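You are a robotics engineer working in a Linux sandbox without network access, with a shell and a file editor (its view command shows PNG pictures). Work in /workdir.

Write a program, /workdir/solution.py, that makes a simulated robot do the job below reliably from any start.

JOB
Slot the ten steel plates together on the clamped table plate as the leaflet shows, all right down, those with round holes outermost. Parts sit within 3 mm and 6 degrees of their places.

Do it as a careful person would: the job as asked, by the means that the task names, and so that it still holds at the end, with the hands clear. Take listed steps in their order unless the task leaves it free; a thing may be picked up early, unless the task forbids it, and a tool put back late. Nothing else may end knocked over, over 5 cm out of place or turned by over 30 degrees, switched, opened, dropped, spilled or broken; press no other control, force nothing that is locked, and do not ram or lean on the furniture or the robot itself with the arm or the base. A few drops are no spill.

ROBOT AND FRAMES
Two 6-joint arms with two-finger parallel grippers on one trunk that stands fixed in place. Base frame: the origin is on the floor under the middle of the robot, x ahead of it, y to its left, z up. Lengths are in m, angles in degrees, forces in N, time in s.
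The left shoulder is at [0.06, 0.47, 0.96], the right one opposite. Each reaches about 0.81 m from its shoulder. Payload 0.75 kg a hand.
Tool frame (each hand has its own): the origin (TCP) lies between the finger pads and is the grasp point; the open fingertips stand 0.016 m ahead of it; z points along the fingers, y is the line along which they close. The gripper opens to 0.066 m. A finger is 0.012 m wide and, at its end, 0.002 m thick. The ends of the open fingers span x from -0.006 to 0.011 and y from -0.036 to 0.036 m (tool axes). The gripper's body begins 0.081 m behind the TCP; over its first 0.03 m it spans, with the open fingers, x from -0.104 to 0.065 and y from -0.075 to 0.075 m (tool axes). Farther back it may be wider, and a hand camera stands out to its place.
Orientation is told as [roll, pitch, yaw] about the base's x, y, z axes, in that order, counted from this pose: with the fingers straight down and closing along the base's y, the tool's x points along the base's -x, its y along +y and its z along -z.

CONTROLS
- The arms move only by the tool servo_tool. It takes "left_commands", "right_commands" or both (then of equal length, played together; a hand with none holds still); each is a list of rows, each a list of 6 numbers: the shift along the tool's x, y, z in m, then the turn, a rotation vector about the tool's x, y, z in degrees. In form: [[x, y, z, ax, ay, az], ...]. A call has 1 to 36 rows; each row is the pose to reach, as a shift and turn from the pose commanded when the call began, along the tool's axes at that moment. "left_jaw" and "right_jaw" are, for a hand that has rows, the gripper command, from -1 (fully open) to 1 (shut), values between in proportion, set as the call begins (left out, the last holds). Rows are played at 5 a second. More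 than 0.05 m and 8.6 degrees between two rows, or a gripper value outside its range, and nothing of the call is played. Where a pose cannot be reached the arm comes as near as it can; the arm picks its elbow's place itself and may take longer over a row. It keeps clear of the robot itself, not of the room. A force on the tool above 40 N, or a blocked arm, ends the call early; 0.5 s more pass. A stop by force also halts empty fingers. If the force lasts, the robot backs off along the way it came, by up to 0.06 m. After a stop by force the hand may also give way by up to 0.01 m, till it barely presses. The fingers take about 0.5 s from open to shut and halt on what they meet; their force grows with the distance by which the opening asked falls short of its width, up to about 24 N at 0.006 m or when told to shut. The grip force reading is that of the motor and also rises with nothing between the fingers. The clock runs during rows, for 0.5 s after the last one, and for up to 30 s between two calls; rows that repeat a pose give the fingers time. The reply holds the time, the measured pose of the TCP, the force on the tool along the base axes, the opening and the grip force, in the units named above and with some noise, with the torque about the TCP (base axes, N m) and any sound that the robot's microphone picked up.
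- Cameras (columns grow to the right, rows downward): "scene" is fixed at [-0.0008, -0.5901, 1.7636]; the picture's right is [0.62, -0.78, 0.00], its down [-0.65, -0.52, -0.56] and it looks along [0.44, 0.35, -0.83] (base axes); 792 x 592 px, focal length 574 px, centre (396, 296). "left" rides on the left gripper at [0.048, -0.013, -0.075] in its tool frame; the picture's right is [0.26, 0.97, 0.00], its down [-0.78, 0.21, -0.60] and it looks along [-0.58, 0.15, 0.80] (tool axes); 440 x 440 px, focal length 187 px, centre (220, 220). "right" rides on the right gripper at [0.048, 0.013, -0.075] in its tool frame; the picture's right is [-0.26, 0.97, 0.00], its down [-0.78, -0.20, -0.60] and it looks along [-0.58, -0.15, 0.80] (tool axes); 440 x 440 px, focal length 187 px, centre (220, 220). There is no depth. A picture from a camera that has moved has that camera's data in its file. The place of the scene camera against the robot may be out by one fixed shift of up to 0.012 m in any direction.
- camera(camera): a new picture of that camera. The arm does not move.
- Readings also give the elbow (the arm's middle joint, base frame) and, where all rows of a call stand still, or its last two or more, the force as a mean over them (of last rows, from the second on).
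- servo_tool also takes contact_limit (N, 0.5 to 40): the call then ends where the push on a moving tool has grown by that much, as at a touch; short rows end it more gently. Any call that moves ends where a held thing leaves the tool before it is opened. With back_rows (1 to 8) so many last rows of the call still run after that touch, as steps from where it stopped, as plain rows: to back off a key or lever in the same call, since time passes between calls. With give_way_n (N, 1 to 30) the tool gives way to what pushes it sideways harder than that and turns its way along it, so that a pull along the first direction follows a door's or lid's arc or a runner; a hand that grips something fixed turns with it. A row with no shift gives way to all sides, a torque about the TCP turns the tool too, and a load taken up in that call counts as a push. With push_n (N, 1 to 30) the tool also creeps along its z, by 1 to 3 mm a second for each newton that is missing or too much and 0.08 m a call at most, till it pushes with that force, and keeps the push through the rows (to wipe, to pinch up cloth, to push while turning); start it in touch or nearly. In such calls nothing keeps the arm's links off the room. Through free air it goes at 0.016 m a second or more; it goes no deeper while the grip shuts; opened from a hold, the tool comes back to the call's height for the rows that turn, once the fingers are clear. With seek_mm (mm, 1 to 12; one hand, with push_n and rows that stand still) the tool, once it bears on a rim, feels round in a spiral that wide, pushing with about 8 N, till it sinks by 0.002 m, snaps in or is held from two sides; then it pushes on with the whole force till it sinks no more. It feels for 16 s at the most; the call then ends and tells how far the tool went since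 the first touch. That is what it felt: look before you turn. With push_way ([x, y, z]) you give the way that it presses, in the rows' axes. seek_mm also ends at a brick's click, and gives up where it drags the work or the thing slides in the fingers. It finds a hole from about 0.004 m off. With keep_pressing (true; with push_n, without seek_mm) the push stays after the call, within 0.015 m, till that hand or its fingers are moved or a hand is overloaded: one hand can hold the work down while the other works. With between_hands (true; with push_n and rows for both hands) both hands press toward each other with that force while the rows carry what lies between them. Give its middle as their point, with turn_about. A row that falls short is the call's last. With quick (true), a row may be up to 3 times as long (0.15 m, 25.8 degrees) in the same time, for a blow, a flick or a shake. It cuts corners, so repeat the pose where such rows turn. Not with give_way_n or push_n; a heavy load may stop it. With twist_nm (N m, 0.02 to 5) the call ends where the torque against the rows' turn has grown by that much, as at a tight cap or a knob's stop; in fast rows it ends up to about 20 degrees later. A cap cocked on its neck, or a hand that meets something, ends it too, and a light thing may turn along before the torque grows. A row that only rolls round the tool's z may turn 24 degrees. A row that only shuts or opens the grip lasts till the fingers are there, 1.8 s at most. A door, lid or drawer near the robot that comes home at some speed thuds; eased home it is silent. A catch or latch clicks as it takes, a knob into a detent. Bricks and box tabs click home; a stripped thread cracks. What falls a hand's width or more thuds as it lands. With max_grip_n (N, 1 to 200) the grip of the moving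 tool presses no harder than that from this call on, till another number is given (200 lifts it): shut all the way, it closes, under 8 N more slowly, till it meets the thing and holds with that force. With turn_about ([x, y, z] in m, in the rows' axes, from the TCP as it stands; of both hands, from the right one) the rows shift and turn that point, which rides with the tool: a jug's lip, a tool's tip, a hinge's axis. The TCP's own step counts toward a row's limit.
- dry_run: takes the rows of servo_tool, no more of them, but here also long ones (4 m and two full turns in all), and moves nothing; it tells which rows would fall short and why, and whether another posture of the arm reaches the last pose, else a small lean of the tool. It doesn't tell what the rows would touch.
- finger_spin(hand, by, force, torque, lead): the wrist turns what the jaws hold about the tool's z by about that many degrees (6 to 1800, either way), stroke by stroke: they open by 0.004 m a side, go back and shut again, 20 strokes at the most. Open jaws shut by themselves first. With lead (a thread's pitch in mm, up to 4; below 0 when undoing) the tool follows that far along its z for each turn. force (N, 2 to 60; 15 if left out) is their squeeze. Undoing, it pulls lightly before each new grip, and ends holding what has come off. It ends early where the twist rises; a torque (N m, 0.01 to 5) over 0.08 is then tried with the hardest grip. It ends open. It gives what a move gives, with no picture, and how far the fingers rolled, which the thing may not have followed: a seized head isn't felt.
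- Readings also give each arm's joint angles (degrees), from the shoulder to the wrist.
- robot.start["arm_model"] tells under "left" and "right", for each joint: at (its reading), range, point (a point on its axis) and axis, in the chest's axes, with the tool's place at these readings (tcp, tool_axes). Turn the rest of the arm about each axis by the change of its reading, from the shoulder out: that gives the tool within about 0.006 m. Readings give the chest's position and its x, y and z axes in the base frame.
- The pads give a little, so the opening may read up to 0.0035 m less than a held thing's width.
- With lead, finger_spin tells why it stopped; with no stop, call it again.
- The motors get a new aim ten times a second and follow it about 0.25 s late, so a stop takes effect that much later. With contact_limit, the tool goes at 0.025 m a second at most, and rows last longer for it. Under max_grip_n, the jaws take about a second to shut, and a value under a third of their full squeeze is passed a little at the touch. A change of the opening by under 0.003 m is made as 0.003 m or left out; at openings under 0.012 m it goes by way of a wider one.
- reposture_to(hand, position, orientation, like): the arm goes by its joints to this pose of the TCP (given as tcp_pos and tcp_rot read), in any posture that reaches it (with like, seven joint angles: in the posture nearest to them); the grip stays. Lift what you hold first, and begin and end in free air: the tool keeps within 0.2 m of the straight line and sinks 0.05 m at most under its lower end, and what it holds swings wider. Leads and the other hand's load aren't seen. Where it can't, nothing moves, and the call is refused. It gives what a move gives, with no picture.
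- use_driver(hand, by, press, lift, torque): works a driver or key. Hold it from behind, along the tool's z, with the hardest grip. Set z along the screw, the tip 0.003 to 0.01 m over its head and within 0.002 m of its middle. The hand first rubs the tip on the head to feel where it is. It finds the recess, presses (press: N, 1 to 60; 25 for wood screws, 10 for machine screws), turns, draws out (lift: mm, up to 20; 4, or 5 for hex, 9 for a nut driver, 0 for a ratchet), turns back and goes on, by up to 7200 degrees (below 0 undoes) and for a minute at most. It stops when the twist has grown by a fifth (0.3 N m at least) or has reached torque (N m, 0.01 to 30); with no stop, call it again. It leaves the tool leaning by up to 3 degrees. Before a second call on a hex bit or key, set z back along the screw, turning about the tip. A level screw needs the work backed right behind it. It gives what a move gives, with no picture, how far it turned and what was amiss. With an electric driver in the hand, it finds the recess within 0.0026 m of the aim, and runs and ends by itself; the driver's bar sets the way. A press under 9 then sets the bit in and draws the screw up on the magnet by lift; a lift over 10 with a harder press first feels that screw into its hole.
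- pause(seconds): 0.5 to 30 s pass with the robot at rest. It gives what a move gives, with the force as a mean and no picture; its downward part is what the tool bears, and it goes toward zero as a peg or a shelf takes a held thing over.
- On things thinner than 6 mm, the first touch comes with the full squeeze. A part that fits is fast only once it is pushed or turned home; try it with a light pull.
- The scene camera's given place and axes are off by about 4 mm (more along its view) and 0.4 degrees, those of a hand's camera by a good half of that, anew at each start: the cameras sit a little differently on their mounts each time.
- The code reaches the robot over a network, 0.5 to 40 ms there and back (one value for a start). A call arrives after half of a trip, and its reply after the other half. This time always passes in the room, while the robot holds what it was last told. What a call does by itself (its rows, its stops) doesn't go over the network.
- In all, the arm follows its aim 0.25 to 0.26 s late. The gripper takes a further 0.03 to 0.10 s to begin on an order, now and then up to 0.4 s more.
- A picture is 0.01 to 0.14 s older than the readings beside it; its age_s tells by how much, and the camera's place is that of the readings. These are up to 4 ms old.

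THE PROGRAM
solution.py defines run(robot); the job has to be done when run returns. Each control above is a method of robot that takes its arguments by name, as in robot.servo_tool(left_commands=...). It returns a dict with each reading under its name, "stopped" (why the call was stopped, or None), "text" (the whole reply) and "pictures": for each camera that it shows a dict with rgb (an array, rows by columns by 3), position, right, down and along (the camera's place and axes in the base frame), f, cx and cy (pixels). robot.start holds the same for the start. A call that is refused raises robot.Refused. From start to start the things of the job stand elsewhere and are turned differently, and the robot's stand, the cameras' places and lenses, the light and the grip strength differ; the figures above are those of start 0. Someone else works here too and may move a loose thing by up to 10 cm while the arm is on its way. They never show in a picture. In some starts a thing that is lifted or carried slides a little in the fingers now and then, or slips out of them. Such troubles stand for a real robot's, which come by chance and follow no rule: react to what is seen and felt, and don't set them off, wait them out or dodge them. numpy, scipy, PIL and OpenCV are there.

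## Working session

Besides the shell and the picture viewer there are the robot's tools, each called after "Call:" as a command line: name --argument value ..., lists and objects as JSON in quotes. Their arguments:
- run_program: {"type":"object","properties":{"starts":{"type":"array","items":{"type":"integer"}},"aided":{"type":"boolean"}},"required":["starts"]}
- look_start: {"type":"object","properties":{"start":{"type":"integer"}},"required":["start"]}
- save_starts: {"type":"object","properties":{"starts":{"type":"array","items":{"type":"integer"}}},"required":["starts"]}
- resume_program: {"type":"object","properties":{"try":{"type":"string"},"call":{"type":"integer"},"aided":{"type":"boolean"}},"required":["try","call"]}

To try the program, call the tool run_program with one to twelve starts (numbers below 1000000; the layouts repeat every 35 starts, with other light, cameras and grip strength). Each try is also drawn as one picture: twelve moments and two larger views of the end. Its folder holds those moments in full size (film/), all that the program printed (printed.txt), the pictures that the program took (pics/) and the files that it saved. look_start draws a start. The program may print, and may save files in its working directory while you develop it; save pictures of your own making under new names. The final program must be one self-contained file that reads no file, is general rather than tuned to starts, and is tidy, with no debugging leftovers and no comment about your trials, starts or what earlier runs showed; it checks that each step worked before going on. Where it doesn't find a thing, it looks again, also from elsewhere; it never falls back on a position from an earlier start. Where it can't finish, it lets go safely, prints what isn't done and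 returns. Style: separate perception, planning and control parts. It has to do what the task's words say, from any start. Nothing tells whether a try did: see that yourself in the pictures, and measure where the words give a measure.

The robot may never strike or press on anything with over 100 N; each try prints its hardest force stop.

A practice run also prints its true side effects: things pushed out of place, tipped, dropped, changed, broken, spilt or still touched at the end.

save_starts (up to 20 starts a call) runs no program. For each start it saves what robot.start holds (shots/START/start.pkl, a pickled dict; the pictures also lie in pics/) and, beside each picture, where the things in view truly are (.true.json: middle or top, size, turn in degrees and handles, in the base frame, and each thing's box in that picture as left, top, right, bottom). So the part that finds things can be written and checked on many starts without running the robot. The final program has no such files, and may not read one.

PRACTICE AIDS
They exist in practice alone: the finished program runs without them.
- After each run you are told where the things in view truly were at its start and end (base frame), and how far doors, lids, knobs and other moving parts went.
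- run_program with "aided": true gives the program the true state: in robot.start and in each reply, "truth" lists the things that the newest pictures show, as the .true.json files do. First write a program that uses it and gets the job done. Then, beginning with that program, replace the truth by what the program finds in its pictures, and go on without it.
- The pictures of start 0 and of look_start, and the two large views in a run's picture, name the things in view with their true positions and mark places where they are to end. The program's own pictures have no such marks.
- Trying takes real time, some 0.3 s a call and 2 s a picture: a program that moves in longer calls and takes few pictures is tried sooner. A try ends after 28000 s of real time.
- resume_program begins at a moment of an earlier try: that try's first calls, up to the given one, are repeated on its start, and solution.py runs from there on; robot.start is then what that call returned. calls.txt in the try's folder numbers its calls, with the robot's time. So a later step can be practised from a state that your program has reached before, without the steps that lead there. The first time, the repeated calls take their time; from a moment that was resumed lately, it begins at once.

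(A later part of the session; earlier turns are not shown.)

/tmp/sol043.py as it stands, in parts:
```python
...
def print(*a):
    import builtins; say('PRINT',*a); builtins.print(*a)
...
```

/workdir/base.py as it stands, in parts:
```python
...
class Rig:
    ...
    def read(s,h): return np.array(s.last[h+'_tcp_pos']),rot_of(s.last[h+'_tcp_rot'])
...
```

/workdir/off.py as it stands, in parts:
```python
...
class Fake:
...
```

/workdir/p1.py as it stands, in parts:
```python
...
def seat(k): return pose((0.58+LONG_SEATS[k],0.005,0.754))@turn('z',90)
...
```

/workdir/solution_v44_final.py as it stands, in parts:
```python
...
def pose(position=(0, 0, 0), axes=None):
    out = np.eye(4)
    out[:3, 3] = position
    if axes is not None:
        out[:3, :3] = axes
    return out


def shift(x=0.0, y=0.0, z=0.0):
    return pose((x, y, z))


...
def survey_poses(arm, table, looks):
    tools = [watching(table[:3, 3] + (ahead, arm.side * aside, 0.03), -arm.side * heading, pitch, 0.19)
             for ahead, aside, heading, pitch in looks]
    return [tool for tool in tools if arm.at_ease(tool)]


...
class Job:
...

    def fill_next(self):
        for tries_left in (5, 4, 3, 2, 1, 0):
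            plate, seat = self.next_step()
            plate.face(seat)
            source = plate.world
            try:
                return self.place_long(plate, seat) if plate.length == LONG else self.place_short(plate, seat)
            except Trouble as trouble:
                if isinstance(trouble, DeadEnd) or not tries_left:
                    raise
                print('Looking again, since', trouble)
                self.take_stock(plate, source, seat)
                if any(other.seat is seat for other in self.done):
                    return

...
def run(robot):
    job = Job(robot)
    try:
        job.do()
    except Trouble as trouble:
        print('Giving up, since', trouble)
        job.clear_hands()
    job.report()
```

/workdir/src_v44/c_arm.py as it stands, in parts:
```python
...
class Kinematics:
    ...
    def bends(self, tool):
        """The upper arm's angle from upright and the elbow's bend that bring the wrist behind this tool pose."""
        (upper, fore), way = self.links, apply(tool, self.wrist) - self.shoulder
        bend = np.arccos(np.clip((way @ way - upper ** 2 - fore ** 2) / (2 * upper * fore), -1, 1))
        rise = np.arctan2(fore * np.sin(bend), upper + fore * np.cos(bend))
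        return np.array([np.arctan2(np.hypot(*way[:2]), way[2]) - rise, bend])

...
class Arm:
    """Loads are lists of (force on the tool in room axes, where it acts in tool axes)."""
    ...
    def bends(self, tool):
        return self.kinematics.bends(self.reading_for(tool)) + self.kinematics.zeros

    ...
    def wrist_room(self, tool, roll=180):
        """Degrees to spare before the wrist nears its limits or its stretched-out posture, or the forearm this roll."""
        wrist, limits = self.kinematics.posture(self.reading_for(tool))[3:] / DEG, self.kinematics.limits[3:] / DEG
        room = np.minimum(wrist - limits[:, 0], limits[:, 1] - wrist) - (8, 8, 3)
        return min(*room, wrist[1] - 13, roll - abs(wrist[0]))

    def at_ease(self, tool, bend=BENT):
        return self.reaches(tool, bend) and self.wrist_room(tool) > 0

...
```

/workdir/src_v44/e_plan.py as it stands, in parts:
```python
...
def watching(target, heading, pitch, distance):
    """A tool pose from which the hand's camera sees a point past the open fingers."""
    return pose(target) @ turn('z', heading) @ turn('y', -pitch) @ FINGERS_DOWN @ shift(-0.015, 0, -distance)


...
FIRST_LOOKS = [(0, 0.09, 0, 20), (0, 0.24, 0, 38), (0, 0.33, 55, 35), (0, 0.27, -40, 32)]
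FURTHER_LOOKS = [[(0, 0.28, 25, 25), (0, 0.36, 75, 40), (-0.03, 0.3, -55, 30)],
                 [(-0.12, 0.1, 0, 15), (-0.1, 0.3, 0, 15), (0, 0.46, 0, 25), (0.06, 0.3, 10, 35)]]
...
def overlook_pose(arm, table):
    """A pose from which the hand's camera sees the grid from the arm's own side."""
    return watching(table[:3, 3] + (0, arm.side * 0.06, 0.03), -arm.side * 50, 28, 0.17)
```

View /workdir/m53.png

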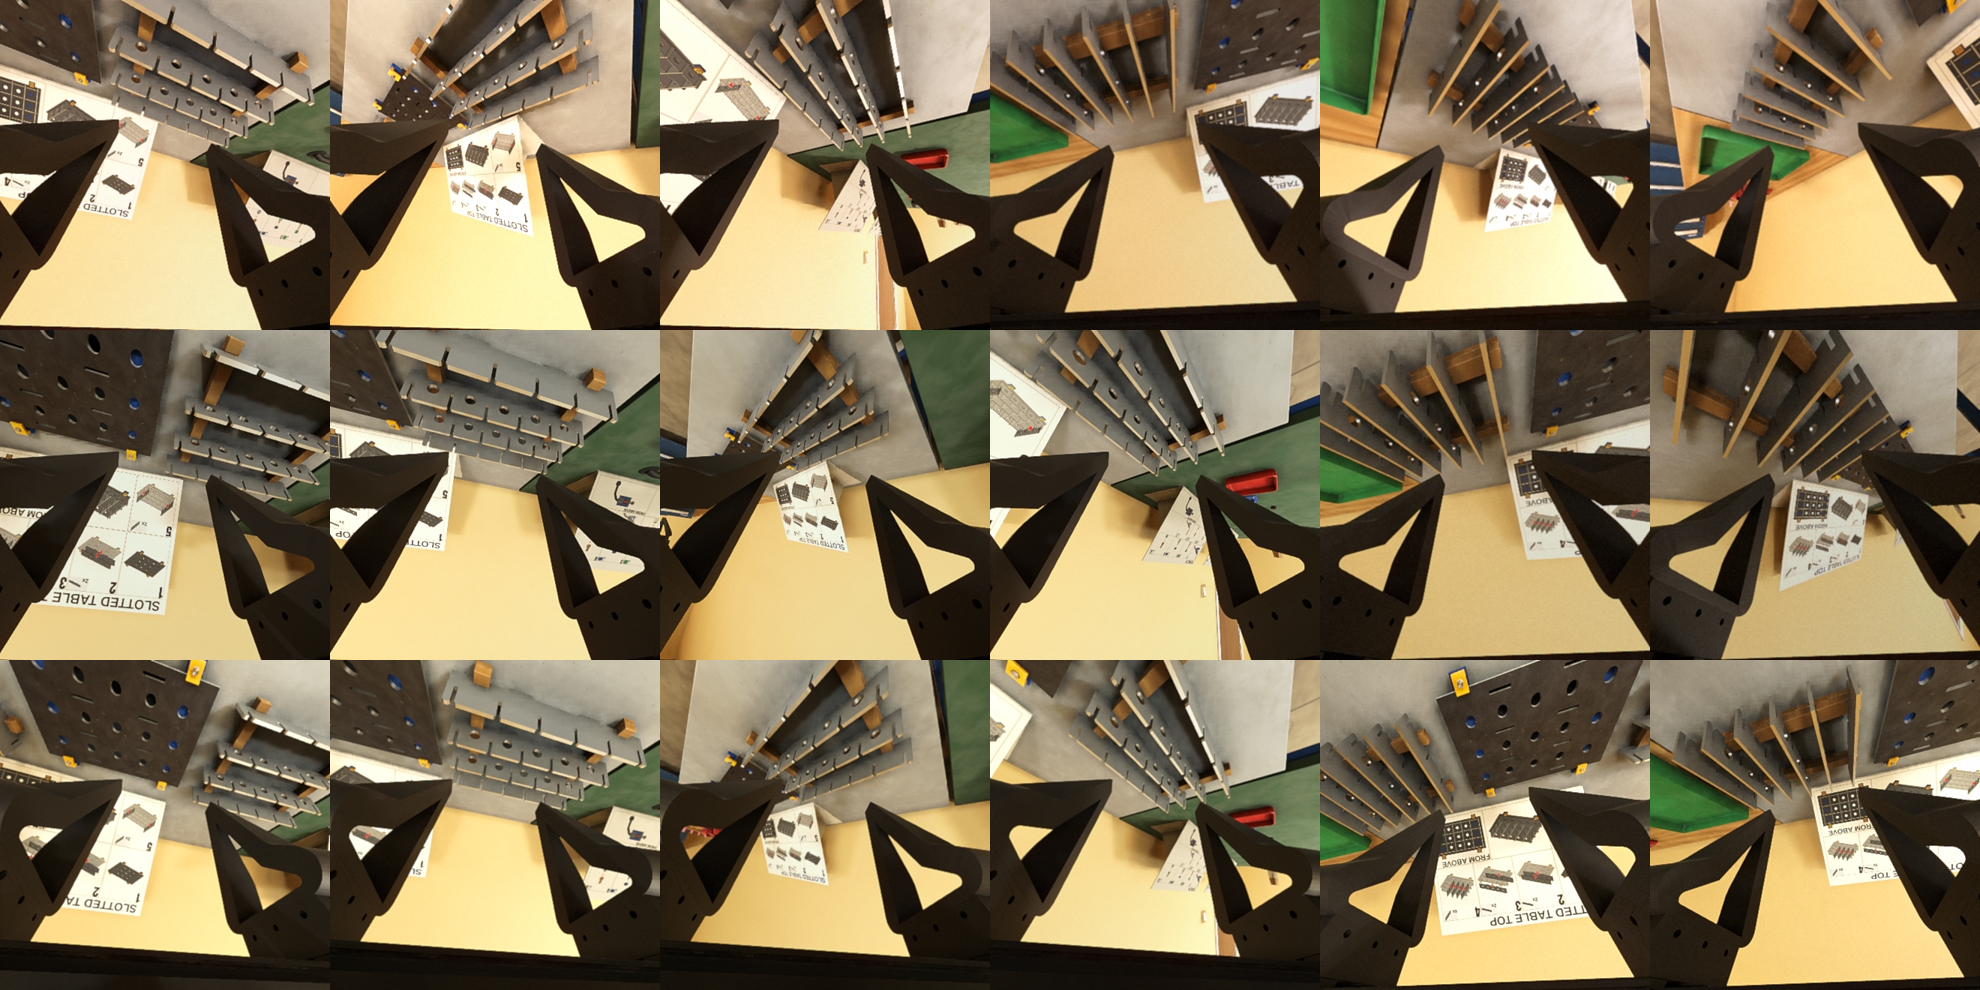

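```bash
cd /workdir && sed -n 262,300p src/e_plan.py; for d in runs/05[0-9]_start2[0-3][0-9] runs/081_* runs/083_*; do echo $d $(ls $d/pics | grep png | grep -v '^000\|scene' | head -14 | sed 's/.*_\(.\).*/\1/' | tr -d '\n') $(tail -1 $d/printed.txt | cut -c1-8); done; cat > t53.py <<'E'
import glob
exec(open('off.py').read())
r=Fake(int(glob.glob('shots/*')[0].split('/')[1]))
for h in ('left','right'):
    a=Arm(r,h)
    for t in ((0.58,0.005,0.754),(0.588,0.005,0.754),(0.595,0.002,0.753),(0.6,0.02,0.74),(0.6,-0.015,0.74),(0.56,0.02,0.78),(0.56,-0.015,0.78)):
        out=[]
        for ahead,aside,heading,pitch in FIRST_LOOKS+sum(FURTHER_LOOKS,[]):
            ok=[a.at_ease(watching(np.array(t)+(ahead-k*0.008,a.side*(aside+k*0.005),0.03),-a.side*heading,pitch,0.19)) for k in range(7)]
            out.append(ok.index(True) if any(ok) else None)
        T=watching(np.array(t)+(0,a.side*0.09,0.03),0,20,0.19)
        print(h,t,out,np.degrees(a.bends(T)),round(a.wrist_room(T)),a.at_ease(overlook_pose(a,pose(t))))
E
timeout 30 python3 t53.py; grep -n "BENT" src/c_arm.py | head -2
```

```text
def aside_pose(arm):
    """Out of the scene camera's way."""
    return pose(arm.kinematics.shoulder + (0.23, 0.24 * arm.side, 0.11)) @ turn('z', 45 * arm.side) @ FINGERS_DOWN


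def search_poses(arm):
    """High poses from which the hand's camera sees what lies in front of the robot, clear of the fingers."""
    middle = arm.kinematics.shoulder * (1, 0, 1) + (0.52, 0, -0.17)
    tools = [watching(middle + (0, arm.side * aside, 0), -arm.side * heading, pitch, 0.22)
             for aside, heading, pitch in ((0, 10, 25), (0.09, 0, 20), (0.03, 40, 28))]
    return [tool for tool in tools if arm.at_ease(tool)]


# Where to look for plates: ahead of the table plate and to the arm's side of it, heading inward, pitch
FIRST_LOOKS = [(0, 0.09, 0, 20), (0, 0.24, 0, 38), (0, 0.33, 55, 35), (0, 0.27, -40, 32)]
FURTHER_LOOKS = [[(0, 0.28, 25, 25), (0, 0.36, 75, 40), (-0.03, 0.3, -55, 30)],
                 [(-0.12, 0.1, 0, 15), (-0.1, 0.3, 0, 15), (0, 0.46, 0, 25), (0.06, 0.3, 10, 35)]]


def survey_poses(arm, table, looks):
    tools = [watching(table[:3, 3] + (ahead, arm.side * aside, 0.03), -arm.side * heading, pitch, 0.19)
             for ahead, aside, heading, pitch in looks]
    return [tool for tool in tools if arm.at_ease(tool)]


def overlook_pose(arm, table):
    """A pose from which the hand's camera sees the grid from the arm's own side."""
    return watching(table[:3, 3] + (0, arm.side * 0.06, 0.03), -arm.side * 50, 28, 0.17)
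runs/050_start212 llllllllllll 44 [ 0.0
runs/051_start212 llllrrrrllllll Not done
runs/051_start215 llllrrrrllllll Not done
runs/052_start215 ll left joi
runs/053_start215 lrllllrrrrlllr Not done
runs/054_start215 lrllllrrrrllll Not done
runs/058_start222 llllrrrrllllll All ten
runs/058_start223 llllrrrllllllr All ten
runs/058_start224 llllrrrrllllll All ten
runs/058_start225 llllrrrrllllll All ten
runs/058_start226 llllrrrrllllll All ten
runs/058_start227 llllrrrllllllr All ten
runs/058_start228 llllrrrrllllll All ten
runs/058_start229 llllrrrrllllll Not done
runs/058_start230 llllrrrllllllr All ten
runs/058_start231 llllrrrrllllll All ten
runs/058_start232 llllrrrllllllr All ten
runs/058_start233 llllrrrrllllll All ten
runs/059_start229 rr chest ax
runs/081_start234 llllrrrrllllll All ten
runs/081_start235 llllrrrllllllr All ten
runs/081_start236 llllrrrrllllll All ten
runs/081_start237 llllrrrlllrrrl Not done
runs/081_start238 llllrrrrllllll All ten
runs/081_start239 llllrrrrllllll All ten
runs/081_start240 llllrrrrllllll All ten
runs/081_start241 llllrrrrllllll All ten
runs/081_start242 llllrrrrllllll All ten
runs/081_start243 llllrrrrllllll Not done
runs/081_start244 llllrrrrllllll All ten
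runs/081_start245 lr Not done
runs/083_start246 lllrrrlllrrrll Not done
runs/083_start247 llllrrrrllllll All ten
runs/083_start248 llllrrrrllllll All ten
left (0.58, 0.005, 0.754) [0, 0, 0, 0, 0, 0, 0, 0, 0, 0, 0] [43.36 43.18] 39 True
left (0.588, 0.005, 0.754) [0, 0, 0, 0, 0, 0, 0, 0, 0, 0, 0] [45.55 39.13] 37 True
left (0.595, 0.002, 0.753) [1, 0, 0, 0, 0, 0, 0, 0, 0, 0, 0] [48.66 33.5 ] 35 True
left (0.6, 0.02, 0.74) [0, 0, 0, 0, 0, 0, 0, 0, 0, 0, 0] [44.86 43.11] 41 True
left (0.6, -0.015, 0.74) [2, 0, 0, 0, 0, 0, 0, 0, 0, 0, 0] [57.99 17.97] 29 True
left (0.56, 0.02, 0.78) [0, 0, 0, 0, 0, 0, 0, 0, 0, 0, 0] [35.9  51.56] 40 True
left (0.56, -0.015, 0.78) [0, 0, 0, 0, 0, 0, 0, 0, 0, 0, 0] [44.41 36.24] 33 True
right (0.58, 0.005, 0.754) [0, 0, 0, 0, 0, 0, 0, 0, 0, 0, 0] [46.03 38.23] 37 True
right (0.588, 0.005, 0.754) [1, 0, 0, 0, 0, 0, 0, 0, 0, 0, 0] [48.62 33.37] 35 True
right (0.595, 0.002, 0.753) [1, 0, 0, 0, 0, 0, 0, 0, 0, 0, 0] [50.15 30.66] 34 True
right (0.6, 0.02, 0.74) [2, 0, 0, 0, 0, 0, 0, 0, 0, 0, 0] [61.41 11.24] 24 True
right (0.6, -0.015, 0.74) [0, 0, 0, 0, 0, 0, 0, 0, 0, 0, 0] [46.1  40.78] 40 True
right (0.56, 0.02, 0.78) [1, 0, 0, 0, 0, 0, 0, 0, 0, 0, 0] [46.18 32.93] 31 True
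right (0.56, -0.015, 0.78) [0, 0, 0, 0, 0, 0, 0, 0, 0, 0, 0] [36.96 49.68] 39 True
8:STRETCHED, BENT, WELL_BENT = 29, 36, 50
177:    def reaches(self, tool, bend=BENT):
```

```bash
cd /workdir && python3 - <<'E'
import glob
p='src/e_plan.py'; s=open(p).read()
old='''    tools = [watching(table[:3, 3] + (ahead, arm.side * aside, 0.03), -arm.side * heading, pitch, 0.19)
             for ahead, aside, heading, pitch in looks]
    return [tool for tool in tools if arm.at_ease(tool)]
'''
new='''    """The poses for these looks, each drawn in toward the shoulder as far as the arm needs it."""
    tools = []
    for ahead, aside, heading, pitch in looks:
        wanted = watching(table[:3, 3] + (ahead, arm.side * aside, 0.03), -arm.side * heading, pitch, 0.19)
        nearer = [shift(-0.008 * step, 0.005 * step * arm.side) @ wanted for step in range(7)]
        tools += [tool for tool in nearer if arm.at_ease(tool)][:1]
    return tools
'''
assert old in s; open(p,'w').write(s.replace(old,new))
hits=[]
for f in glob.glob('runs/*/printed.txt'):
    L=open(f).read().splitlines(); A=[l for l in L if l.startswith('Looking again')]
    if any(a==b==c for a,b,c in zip(A,A[1:],A[2:])): hits.append((f,any(l.startswith('Giving up') for l in L)))
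print(hits)
if all(g for _,g in hits):
    p='src/g_main.py'; s=open(p).read()
    s=s.replace('''    def fill_next(self):
        for tries_left''','''    def fill_next(self):
        """Fill one seat. It is tried again after a failure, unless the same one comes three times running."""
        failures = []
        for tries_left''').replace('''                if isinstance(trouble, DeadEnd) or not tries_left:
''','''                failures.append(str(trouble))
                if isinstance(trouble, DeadEnd) or not tries_left or failures[-3:] == failures[-1:] * 3:
''')
    open(p,'w').write(s)
E
./mk.sh final; awk 'length>120' solution.py | wc -l; diff solution.py solution_v44_final.py; cp solution.py solution_v45_final.py; python3 - <<'E'
import glob
exec(open('off.py').read())
r=Fake(int(glob.glob('shots/*')[0].split('/')[1]))
for h in ('left','right'):
    for t in ((0.58,0.005,0.754),(0.595,0.002,0.753)):
        print(h,[(T[:3,3]*1000).round().tolist() for T in survey_poses(Arm(r,h),pose(t),FIRST_LOOKS)])
E
```

```text
[('runs/076_start13/printed.txt', True), ('runs/046_start3/printed.txt', True), ('runs/044_start10/printed.txt', True), ('runs/081_start243/printed.txt', True), ('runs/054_start215/printed.txt', True), ('runs/055_start8/printed.txt', True), ('runs/048_start212/printed.txt', True), ('runs/046_start16/printed.txt', True), ('runs/077_start25/printed.txt', True), ('runs/046_start27/printed.txt', True), ('runs/042_start10/printed.txt', True), ('runs/036_start6/printed.txt', True), ('runs/081_start237/printed.txt', True), ('runs/043_start25/printed.txt', True), ('runs/046_start25/printed.txt', True), ('runs/030_start10/printed.txt', False), ('runs/083_start246/printed.txt', True), ('runs/030_start11/printed.txt', True), ('runs/046_start7/printed.txt', True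), ('runs/077_start1/printed.txt', True), ('runs/042_start1/printed.txt', True), ('runs/058_start229/printed.txt', True), ('runs/077_start13/printed.txt', True), ('runs/038_start104/printed.txt', True), ('runs/041_start2/printed.txt', False), ('runs/036_start5/printed.txt', True), ('runs/041_start17/printed.txt', True), ('runs/043_start22/printed.txt', True), ('runs/031_start29/printed.txt', True), ('runs/032_start44/printed.txt', True), ('runs/041_start8/printed.txt', True)]
imports
0
1549,1555c1549,1551
<     """The poses for these looks, each drawn in toward the shoulder as far as the arm needs it."""
<     tools = []
<     for ahead, aside, heading, pitch in looks:
<         wanted = watching(table[:3, 3] + (ahead, arm.side * aside, 0.03), -arm.side * heading, pitch, 0.19)
<         nearer = [shift(-0.008 * step, 0.005 * step * arm.side) @ wanted for step in range(7)]
<         tools += [tool for tool in nearer if arm.at_ease(tool)][:1]
<     return tools
---
>     tools = [watching(table[:3, 3] + (ahead, arm.side * aside, 0.03), -arm.side * heading, pitch, 0.19)
>              for ahead, aside, heading, pitch in looks]
>     return [tool for tool in tools if arm.at_ease(tool)]
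left [[529.0, 95.0, 968.0], [475.0, 245.0, 943.0], [525.0, 414.0, 948.0], [513.0, 218.0, 953.0]]
left [[536.0, 97.0, 967.0], [490.0, 242.0, 942.0], [540.0, 411.0, 947.0], [528.0, 215.0, 952.0]]
right [[529.0, -85.0, 968.0], [475.0, -235.0, 943.0], [525.0, -404.0, 948.0], [513.0, -208.0, 953.0]]
right [[536.0, -93.0, 967.0], [490.0, -238.0, 942.0], [540.0, -407.0, 947.0], [528.0, -211.0, 952.0]]
```

Call:
run_program --starts '[249,250,251,252,253,254,255,256]'

```text
start 249: the program ran to its end; ended at 1116 s after 672 calls; force stops 0; side effects: none; picture: runs/084_start249/film.png
truly, at the start (base frame, m): long holed plate middle [0.606, 0.31, 0.77], turned -90.0 degrees; long plain rib middle [0.502, 0.31, 0.77], turned -90.0 degrees; long plain rib middle [0.658, 0.31, 0.77], turned -90.0 degrees; long holed plate middle [0.554, 0.31, 0.77], turned -90.0 degrees; short holed plate middle [0.58, -0.277, 0.773], turned 0.0 degrees; short plain rib middle [0.58, -0.185, 0.773], turned 0.0 degrees; short plain rib middle [0.58, -0.231, 0.773], turned 0.0 degrees; short plain rib middle [0.58, -0.323, 0.773], turned 0.0 degrees; short plain rib middle [0.58, -0.415, 0.773], turned 0.0 degrees; short holed plate middle [0.58, -0.369, 0.773], turned 0.0 degrees
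truly, at the end (base frame, m): long holed plate middle [0.655, 0.005, 0.776], turned -90.0 degrees; long plain rib middle [0.555, 0.005, 0.776], turned -90.0 degrees; long plain rib middle [0.605, 0.005, 0.776], turned -90.0 degrees; long holed plate middle [0.505, 0.005, 0.776], turned -90.0 degrees; short holed plate middle [0.581, 0.13, 0.779], turned 0.0 degrees; short plain rib middle [0.58, -0.02, 0.779], turned 0.0 degrees; short plain rib middle [0.58, 0.03, 0.779], turned 0.0 degrees; short plain rib middle [0.58, 0.08, 0.779], turned 0.0 degrees; short plain rib middle [0.58, -0.07, 0.779], turned 0.0 degrees; short holed plate middle [0.579, -0.12, 0.779], turned 0.0 degrees; green tray middle [0.6, -0.625, 0.757], turned -90.0 degrees
All ten plates are slotted in and right down.

start 250: the program ran to its end; ended at 1056 s after 633 calls; force stops 0; side effects: none; picture: runs/084_start250/film.png
truly, at the start (base frame, m): long holed plate middle [0.606, 0.31, 0.77], turned -90.0 degrees; long plain rib middle [0.502, 0.31, 0.77], turned -90.0 degrees; long plain rib middle [0.658, 0.31, 0.77], turned -90.0 degrees; long holed plate middle [0.554, 0.31, 0.77], turned -90.0 degrees; short holed plate middle [0.58, -0.277, 0.773], turned 0.0 degrees; short plain rib middle [0.58, -0.185, 0.773], turned 0.0 degrees; short plain rib middle [0.58, -0.231, 0.773], turned 0.0 degrees; short plain rib middle [0.58, -0.323, 0.773], turned 0.0 degrees; short plain rib middle [0.58, -0.415, 0.773], turned 0.0 degrees; short holed plate middle [0.58, -0.369, 0.773], turned 0.0 degrees; green tray middle [0.6, -0.625, 0.757], turned -90.0 degrees
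truly, at the end (base frame, m): long holed plate middle [0.655, 0.005, 0.776], turned -90.0 degrees; long plain rib middle [0.555, 0.005, 0.776], turned -90.0 degrees; long plain rib middle [0.605, 0.005, 0.776], turned -90.0 degrees; long holed plate middle [0.505, 0.005, 0.776], turned -90.0 degrees; short holed plate middle [0.579, 0.131, 0.779], turned 0.0 degrees; short plain rib middle [0.58, -0.02, 0.779], turned 0.0 degrees; short plain rib middle [0.58, 0.03, 0.779], turned 0.0 degrees; short plain rib middle [0.58, 0.08, 0.779], turned 0.0 degrees; short plain rib middle [0.58, -0.07, 0.779], turned 0.0 degrees; short holed plate middle [0.58, -0.12, 0.779], turned 0.0 degrees
All ten plates are slotted in and right down.

start 251: the program ran to its end; ended at 943 s after 568 calls; force stops 0; side effects: none; picture: runs/084_start251/film.png
truly, at the start (base frame, m): long holed plate middle [0.606, 0.31, 0.77], turned -90.0 degrees; long plain rib middle [0.502, 0.31, 0.77], turned -90.0 degrees; long plain rib middle [0.658, 0.31, 0.77], turned -90.0 degrees; long holed plate middle [0.554, 0.31, 0.77], turned -90.0 degrees; short holed plate middle [0.58, -0.277, 0.773], turned 0.0 degrees; short plain rib middle [0.58, -0.185, 0.773], turned 0.0 degrees; short plain rib middle [0.58, -0.231, 0.773], turned 0.0 degrees; short plain rib middle [0.58, -0.323, 0.773], turned 0.0 degrees; short plain rib middle [0.58, -0.415, 0.773], turned 0.0 degrees; short holed plate middle [0.58, -0.369, 0.773], turned 0.0 degrees; green tray middle [0.6, -0.625, 0.757], turned -90.0 degrees
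truly, at the end (base frame, m): long holed plate middle [0.655, 0.005, 0.776], turned -90.0 degrees; long plain rib middle [0.555, 0.005, 0.776], turned -90.0 degrees; long plain rib middle [0.605, 0.005, 0.776], turned -90.0 degrees; long holed plate middle [0.505, 0.005, 0.776], turned -90.0 degrees; short holed plate middle [0.58, 0.13, 0.779], turned 0.0 degrees; short plain rib middle [0.58, -0.02, 0.779], turned 0.0 degrees; short plain rib middle [0.58, 0.03, 0.779], turned 0.0 degrees; short plain rib middle [0.58, 0.08, 0.779], turned 0.0 degrees; short plain rib middle [0.58, -0.07, 0.779], turned 0.0 degrees; short holed plate middle [0.58, -0.12, 0.779], turned 0.0 degrees; red tray middle [0.48, 0.67, 0.752], turned -90.0 degrees
All ten plates are slotted in and right down.

start 252: the program ran to its end; ended at 1492 s after 696 calls; force stops 0; side effects: none; picture: runs/084_start252/film.png
truly, at the start (base frame, m): long holed plate middle [0.606, 0.31, 0.77], turned -90.0 degrees; long plain rib middle [0.502, 0.31, 0.77], turned -90.0 degrees; long plain rib middle [0.658, 0.31, 0.77], turned -90.0 degrees; long holed plate middle [0.554, 0.31, 0.77], turned -90.0 degrees; short holed plate middle [0.58, -0.277, 0.773], turned 0.0 degrees; short plain rib middle [0.58, -0.185, 0.773], turned 0.0 degrees; short plain rib middle [0.58, -0.231, 0.773], turned 0.0 degrees; short plain rib middle [0.58, -0.323, 0.773], turned 0.0 degrees; short plain rib middle [0.58, -0.415, 0.773], turned 0.0 degrees; short holed plate middle [0.58, -0.369, 0.773], turned 0.0 degrees; table top leaflet middle [0.805, -0.085, 0.873], turned -88.0 degrees
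truly, at the end (base frame, m): long holed plate middle [0.655, 0.005, 0.776], turned -90.0 degrees; long plain rib middle [0.555, 0.005, 0.776], turned -90.0 degrees; long plain rib middle [0.605, 0.005, 0.776], turned -90.0 degrees; long holed plate middle [0.505, 0.005, 0.776], turned -90.0 degrees; short holed plate middle [0.579, 0.13, 0.779], turned 0.0 degrees; short plain rib middle [0.58, -0.02, 0.779], turned 0.0 degrees; short plain rib middle [0.58, 0.03, 0.779], turned 0.0 degrees; short plain rib middle [0.58, 0.08, 0.779], turned 0.0 degrees; short plain rib middle [0.58, -0.07, 0.779], turned 0.0 degrees; short holed plate middle [0.58, -0.12, 0.779], turned 0.0 degrees
All ten plates are slotted in and right down.

start 253: the program ran to its end; ended at 1095 s after 618 calls; force stops 0; side effects: none; picture: runs/084_start253/film.png
truly, at the start (base frame, m): long holed plate middle [0.606, 0.31, 0.77], turned -90.0 degrees; long plain rib middle [0.502, 0.31, 0.77], turned -90.0 degrees; long plain rib middle [0.658, 0.31, 0.77], turned -90.0 degrees; long holed plate middle [0.554, 0.31, 0.77], turned -90.0 degrees; short holed plate middle [0.58, -0.277, 0.773], turned 0.0 degrees; short plain rib middle [0.58, -0.185, 0.773], turned 0.0 degrees; short plain rib middle [0.58, -0.231, 0.773], turned 0.0 degrees; short plain rib middle [0.58, -0.323, 0.773], turned 0.0 degrees; short plain rib middle [0.58, -0.415, 0.773], turned 0.0 degrees; short holed plate middle [0.58, -0.369, 0.773], turned 0.0 degrees; silver nozzle middle [0.45, 0.82, 0.897], turned -90.0 degrees; red tray middle [0.48, 0.67, 0.752], turned -90.0 degrees; burnt insulator middle [0.43, 0.93, 0.746], turned -90.0 degrees; green tray middle [0.6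, -0.625, 0.757], turned -90.0 degrees
truly, at the end (base frame, m): long holed plate middle [0.655, 0.005, 0.776], turned -90.0 degrees; long plain rib middle [0.555, 0.005, 0.776], turned -90.0 degrees; long plain rib middle [0.605, 0.005, 0.776], turned -90.0 degrees; long holed plate middle [0.505, 0.005, 0.776], turned -90.0 degrees; short holed plate middle [0.58, 0.13, 0.779], turned 0.0 degrees; short plain rib middle [0.58, -0.02, 0.779], turned 0.0 degrees; short plain rib middle [0.58, 0.031, 0.779], turned 0.0 degrees; short plain rib middle [0.58, 0.081, 0.779], turned 0.0 degrees; short plain rib middle [0.58, -0.069, 0.779], turned 0.0 degrees; short holed plate middle [0.58, -0.12, 0.779], turned 0.0 degrees; green tray middle [0.6, -0.625, 0.757], turned -90.0 degrees
Looking again, since the right arm was stopped: stopped in row 7 (right hand): the held thing left the tool; the commanded pose is now the measured one
All ten plates are slotted in and right down.

start 254: the program ran to its end; ended at 961 s after 581 calls; force stops 0; side effects: none; picture: runs/084_start254/film.png
truly, at the start (base frame, m): long holed plate middle [0.606, 0.31, 0.77], turned -90.0 degrees; long plain rib middle [0.502, 0.31, 0.77], turned -90.0 degrees; long plain rib middle [0.658, 0.31, 0.77], turned -90.0 degrees; long holed plate middle [0.554, 0.31, 0.77], turned -90.0 degrees; short holed plate middle [0.58, -0.277, 0.773], turned 0.0 degrees; short plain rib middle [0.58, -0.185, 0.773], turned 0.0 degrees; short plain rib middle [0.58, -0.231, 0.773], turned 0.0 degrees; short plain rib middle [0.58, -0.323, 0.773], turned 0.0 degrees; short plain rib middle [0.58, -0.415, 0.773], turned 0.0 degrees; short holed plate middle [0.58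, -0.369, 0.773], turned 0.0 degrees; silver nozzle middle [0.45, 0.82, 0.897], turned -90.0 degrees; red tray middle [0.48, 0.67, 0.752], turned -90.0 degrees; burnt insulator middle [0.43, 0.93, 0.746], turned -90.0 degrees
truly, at the end (base frame, m): long holed plate middle [0.655, 0.006, 0.776], turned -90.0 degrees; long plain rib middle [0.555, 0.005, 0.776], turned -90.0 degrees; long plain rib middle [0.605, 0.005, 0.776], turned -90.0 degrees; long holed plate middle [0.505, 0.005, 0.776], turned -90.0 degrees; short holed plate middle [0.58, 0.13, 0.779], turned 0.0 degrees; short plain rib middle [0.58, -0.02, 0.779], turned 0.0 degrees; short plain rib middle [0.58, 0.03, 0.779], turned 0.0 degrees; short plain rib middle [0.58, 0.08, 0.779], turned 0.0 degrees; short plain rib middle [0.58, -0.07, 0.779], turned 0.0 degrees; short holed plate middle [0.58, -0.12, 0.779], turned 0.0 degrees; red tray middle [0.48, 0.67, 0.752], turned -90.0 degrees
All ten plates are slotted in and right down.

start 255: the program ran to its end; ended at 984 s after 594 calls; force stops 0; side effects: none; picture: runs/084_start255/film.png
truly, at the start (base frame, m): long holed plate middle [0.606, 0.31, 0.77], turned -90.0 degrees; long plain rib middle [0.502, 0.31, 0.77], turned -90.0 degrees; long plain rib middle [0.658, 0.31, 0.77], turned -90.0 degrees; long holed plate middle [0.554, 0.31, 0.77], turned -90.0 degrees; short holed plate middle [0.58, -0.277, 0.773], turned 0.0 degrees; short plain rib middle [0.58, -0.185, 0.773], turned 0.0 degrees; short plain rib middle [0.58, -0.231, 0.773], turned 0.0 degrees; short plain rib middle [0.58, -0.323, 0.773], turned 0.0 degrees; short plain rib middle [0.58, -0.415, 0.773], turned 0.0 degrees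; short holed plate middle [0.58, -0.369, 0.773], turned 0.0 degrees; green tray middle [0.6, -0.625, 0.757], turned -90.0 degrees
truly, at the end (base frame, m): long holed plate middle [0.655, 0.005, 0.776], turned -90.0 degrees; long plain rib middle [0.555, 0.005, 0.776], turned -90.0 degrees; long plain rib middle [0.605, 0.005, 0.776], turned -90.0 degrees; long holed plate middle [0.505, 0.005, 0.776], turned -90.0 degrees; short holed plate middle [0.58, 0.13, 0.779], turned 0.0 degrees; short plain rib middle [0.58, -0.02, 0.779], turned 0.0 degrees; short plain rib middle [0.58, 0.03, 0.779], turned 0.0 degrees; short plain rib middle [0.58, 0.08, 0.779], turned 0.0 degrees; short plain rib middle [0.58, -0.07, 0.779], turned 0.0 degrees; short holed plate middle [0.58, -0.12, 0.779], turned 0.0 degrees
All ten plates are slotted in and right down.

start 256: the program ran to its end; ended at 1512 s after 857 calls; force stops 2, the hardest at 40 N; side effects: none; picture: runs/084_start256/film.png
truly, at the start (base frame, m): long holed plate middle [0.606, 0.31, 0.77], turned -90.0 degrees; long plain rib middle [0.502, 0.31, 0.77], turned -90.0 degrees; long plain rib middle [0.658, 0.31, 0.77], turned -90.0 degrees; long holed plate middle [0.554, 0.31, 0.77], turned -90.0 degrees; short holed plate middle [0.58, -0.277, 0.773], turned 0.0 degrees; short plain rib middle [0.58, -0.185, 0.773], turned 0.0 degrees; short plain rib middle [0.58, -0.231, 0.773], turned 0.0 degrees; short plain rib middle [0.58, -0.323, 0.773], turned 0.0 degrees; short plain rib middle [0.58, -0.415, 0.773], turned 0.0 degrees; short holed plate middle [0.58, -0.369, 0.773], turned 0.0 degrees
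truly, at the end (base frame, m): long holed plate middle [0.655, 0.006, 0.776], turned -90.0 degrees; long plain rib middle [0.555, 0.006, 0.776], turned -90.0 degrees; long plain rib middle [0.605, 0.006, 0.776], turned -90.0 degrees; long holed plate middle [0.505, 0.006, 0.776], turned -90.0 degrees; short holed plate middle [0.58, 0.131, 0.779], turned 0.0 degrees; short plain rib middle [0.58, -0.02, 0.779], turned 0.0 degrees; short plain rib middle [0.58, 0.031, 0.779], turned 0.0 degrees; short plain rib middle [0.58, 0.08, 0.779], turned 0.0 degrees; short plain rib middle [0.58, -0.069, 0.779], turned 0.0 degrees; short holed plate middle [0.58, -0.119, 0.779], turned 0.0 degrees
Once more, since a short plate did not go down
Once more, since the left arm was stopped: stopped in row 6 (left hand): the force on the tool passed its limit at 40 N (the readings are from after the stop); the commanded pose is now the measured one
Looking again, since the left arm was stopped: stopped in row 5 (left hand): the force on the tool passed its limit at 40 N (the readings are from after the stop); the commanded pose is now the measured one
Looking again, since the left arm was stopped: stopped in row 6 (left hand): the held thing left the tool; the commanded pose is now the measured one
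All ten plates are slotted in and right down.
```

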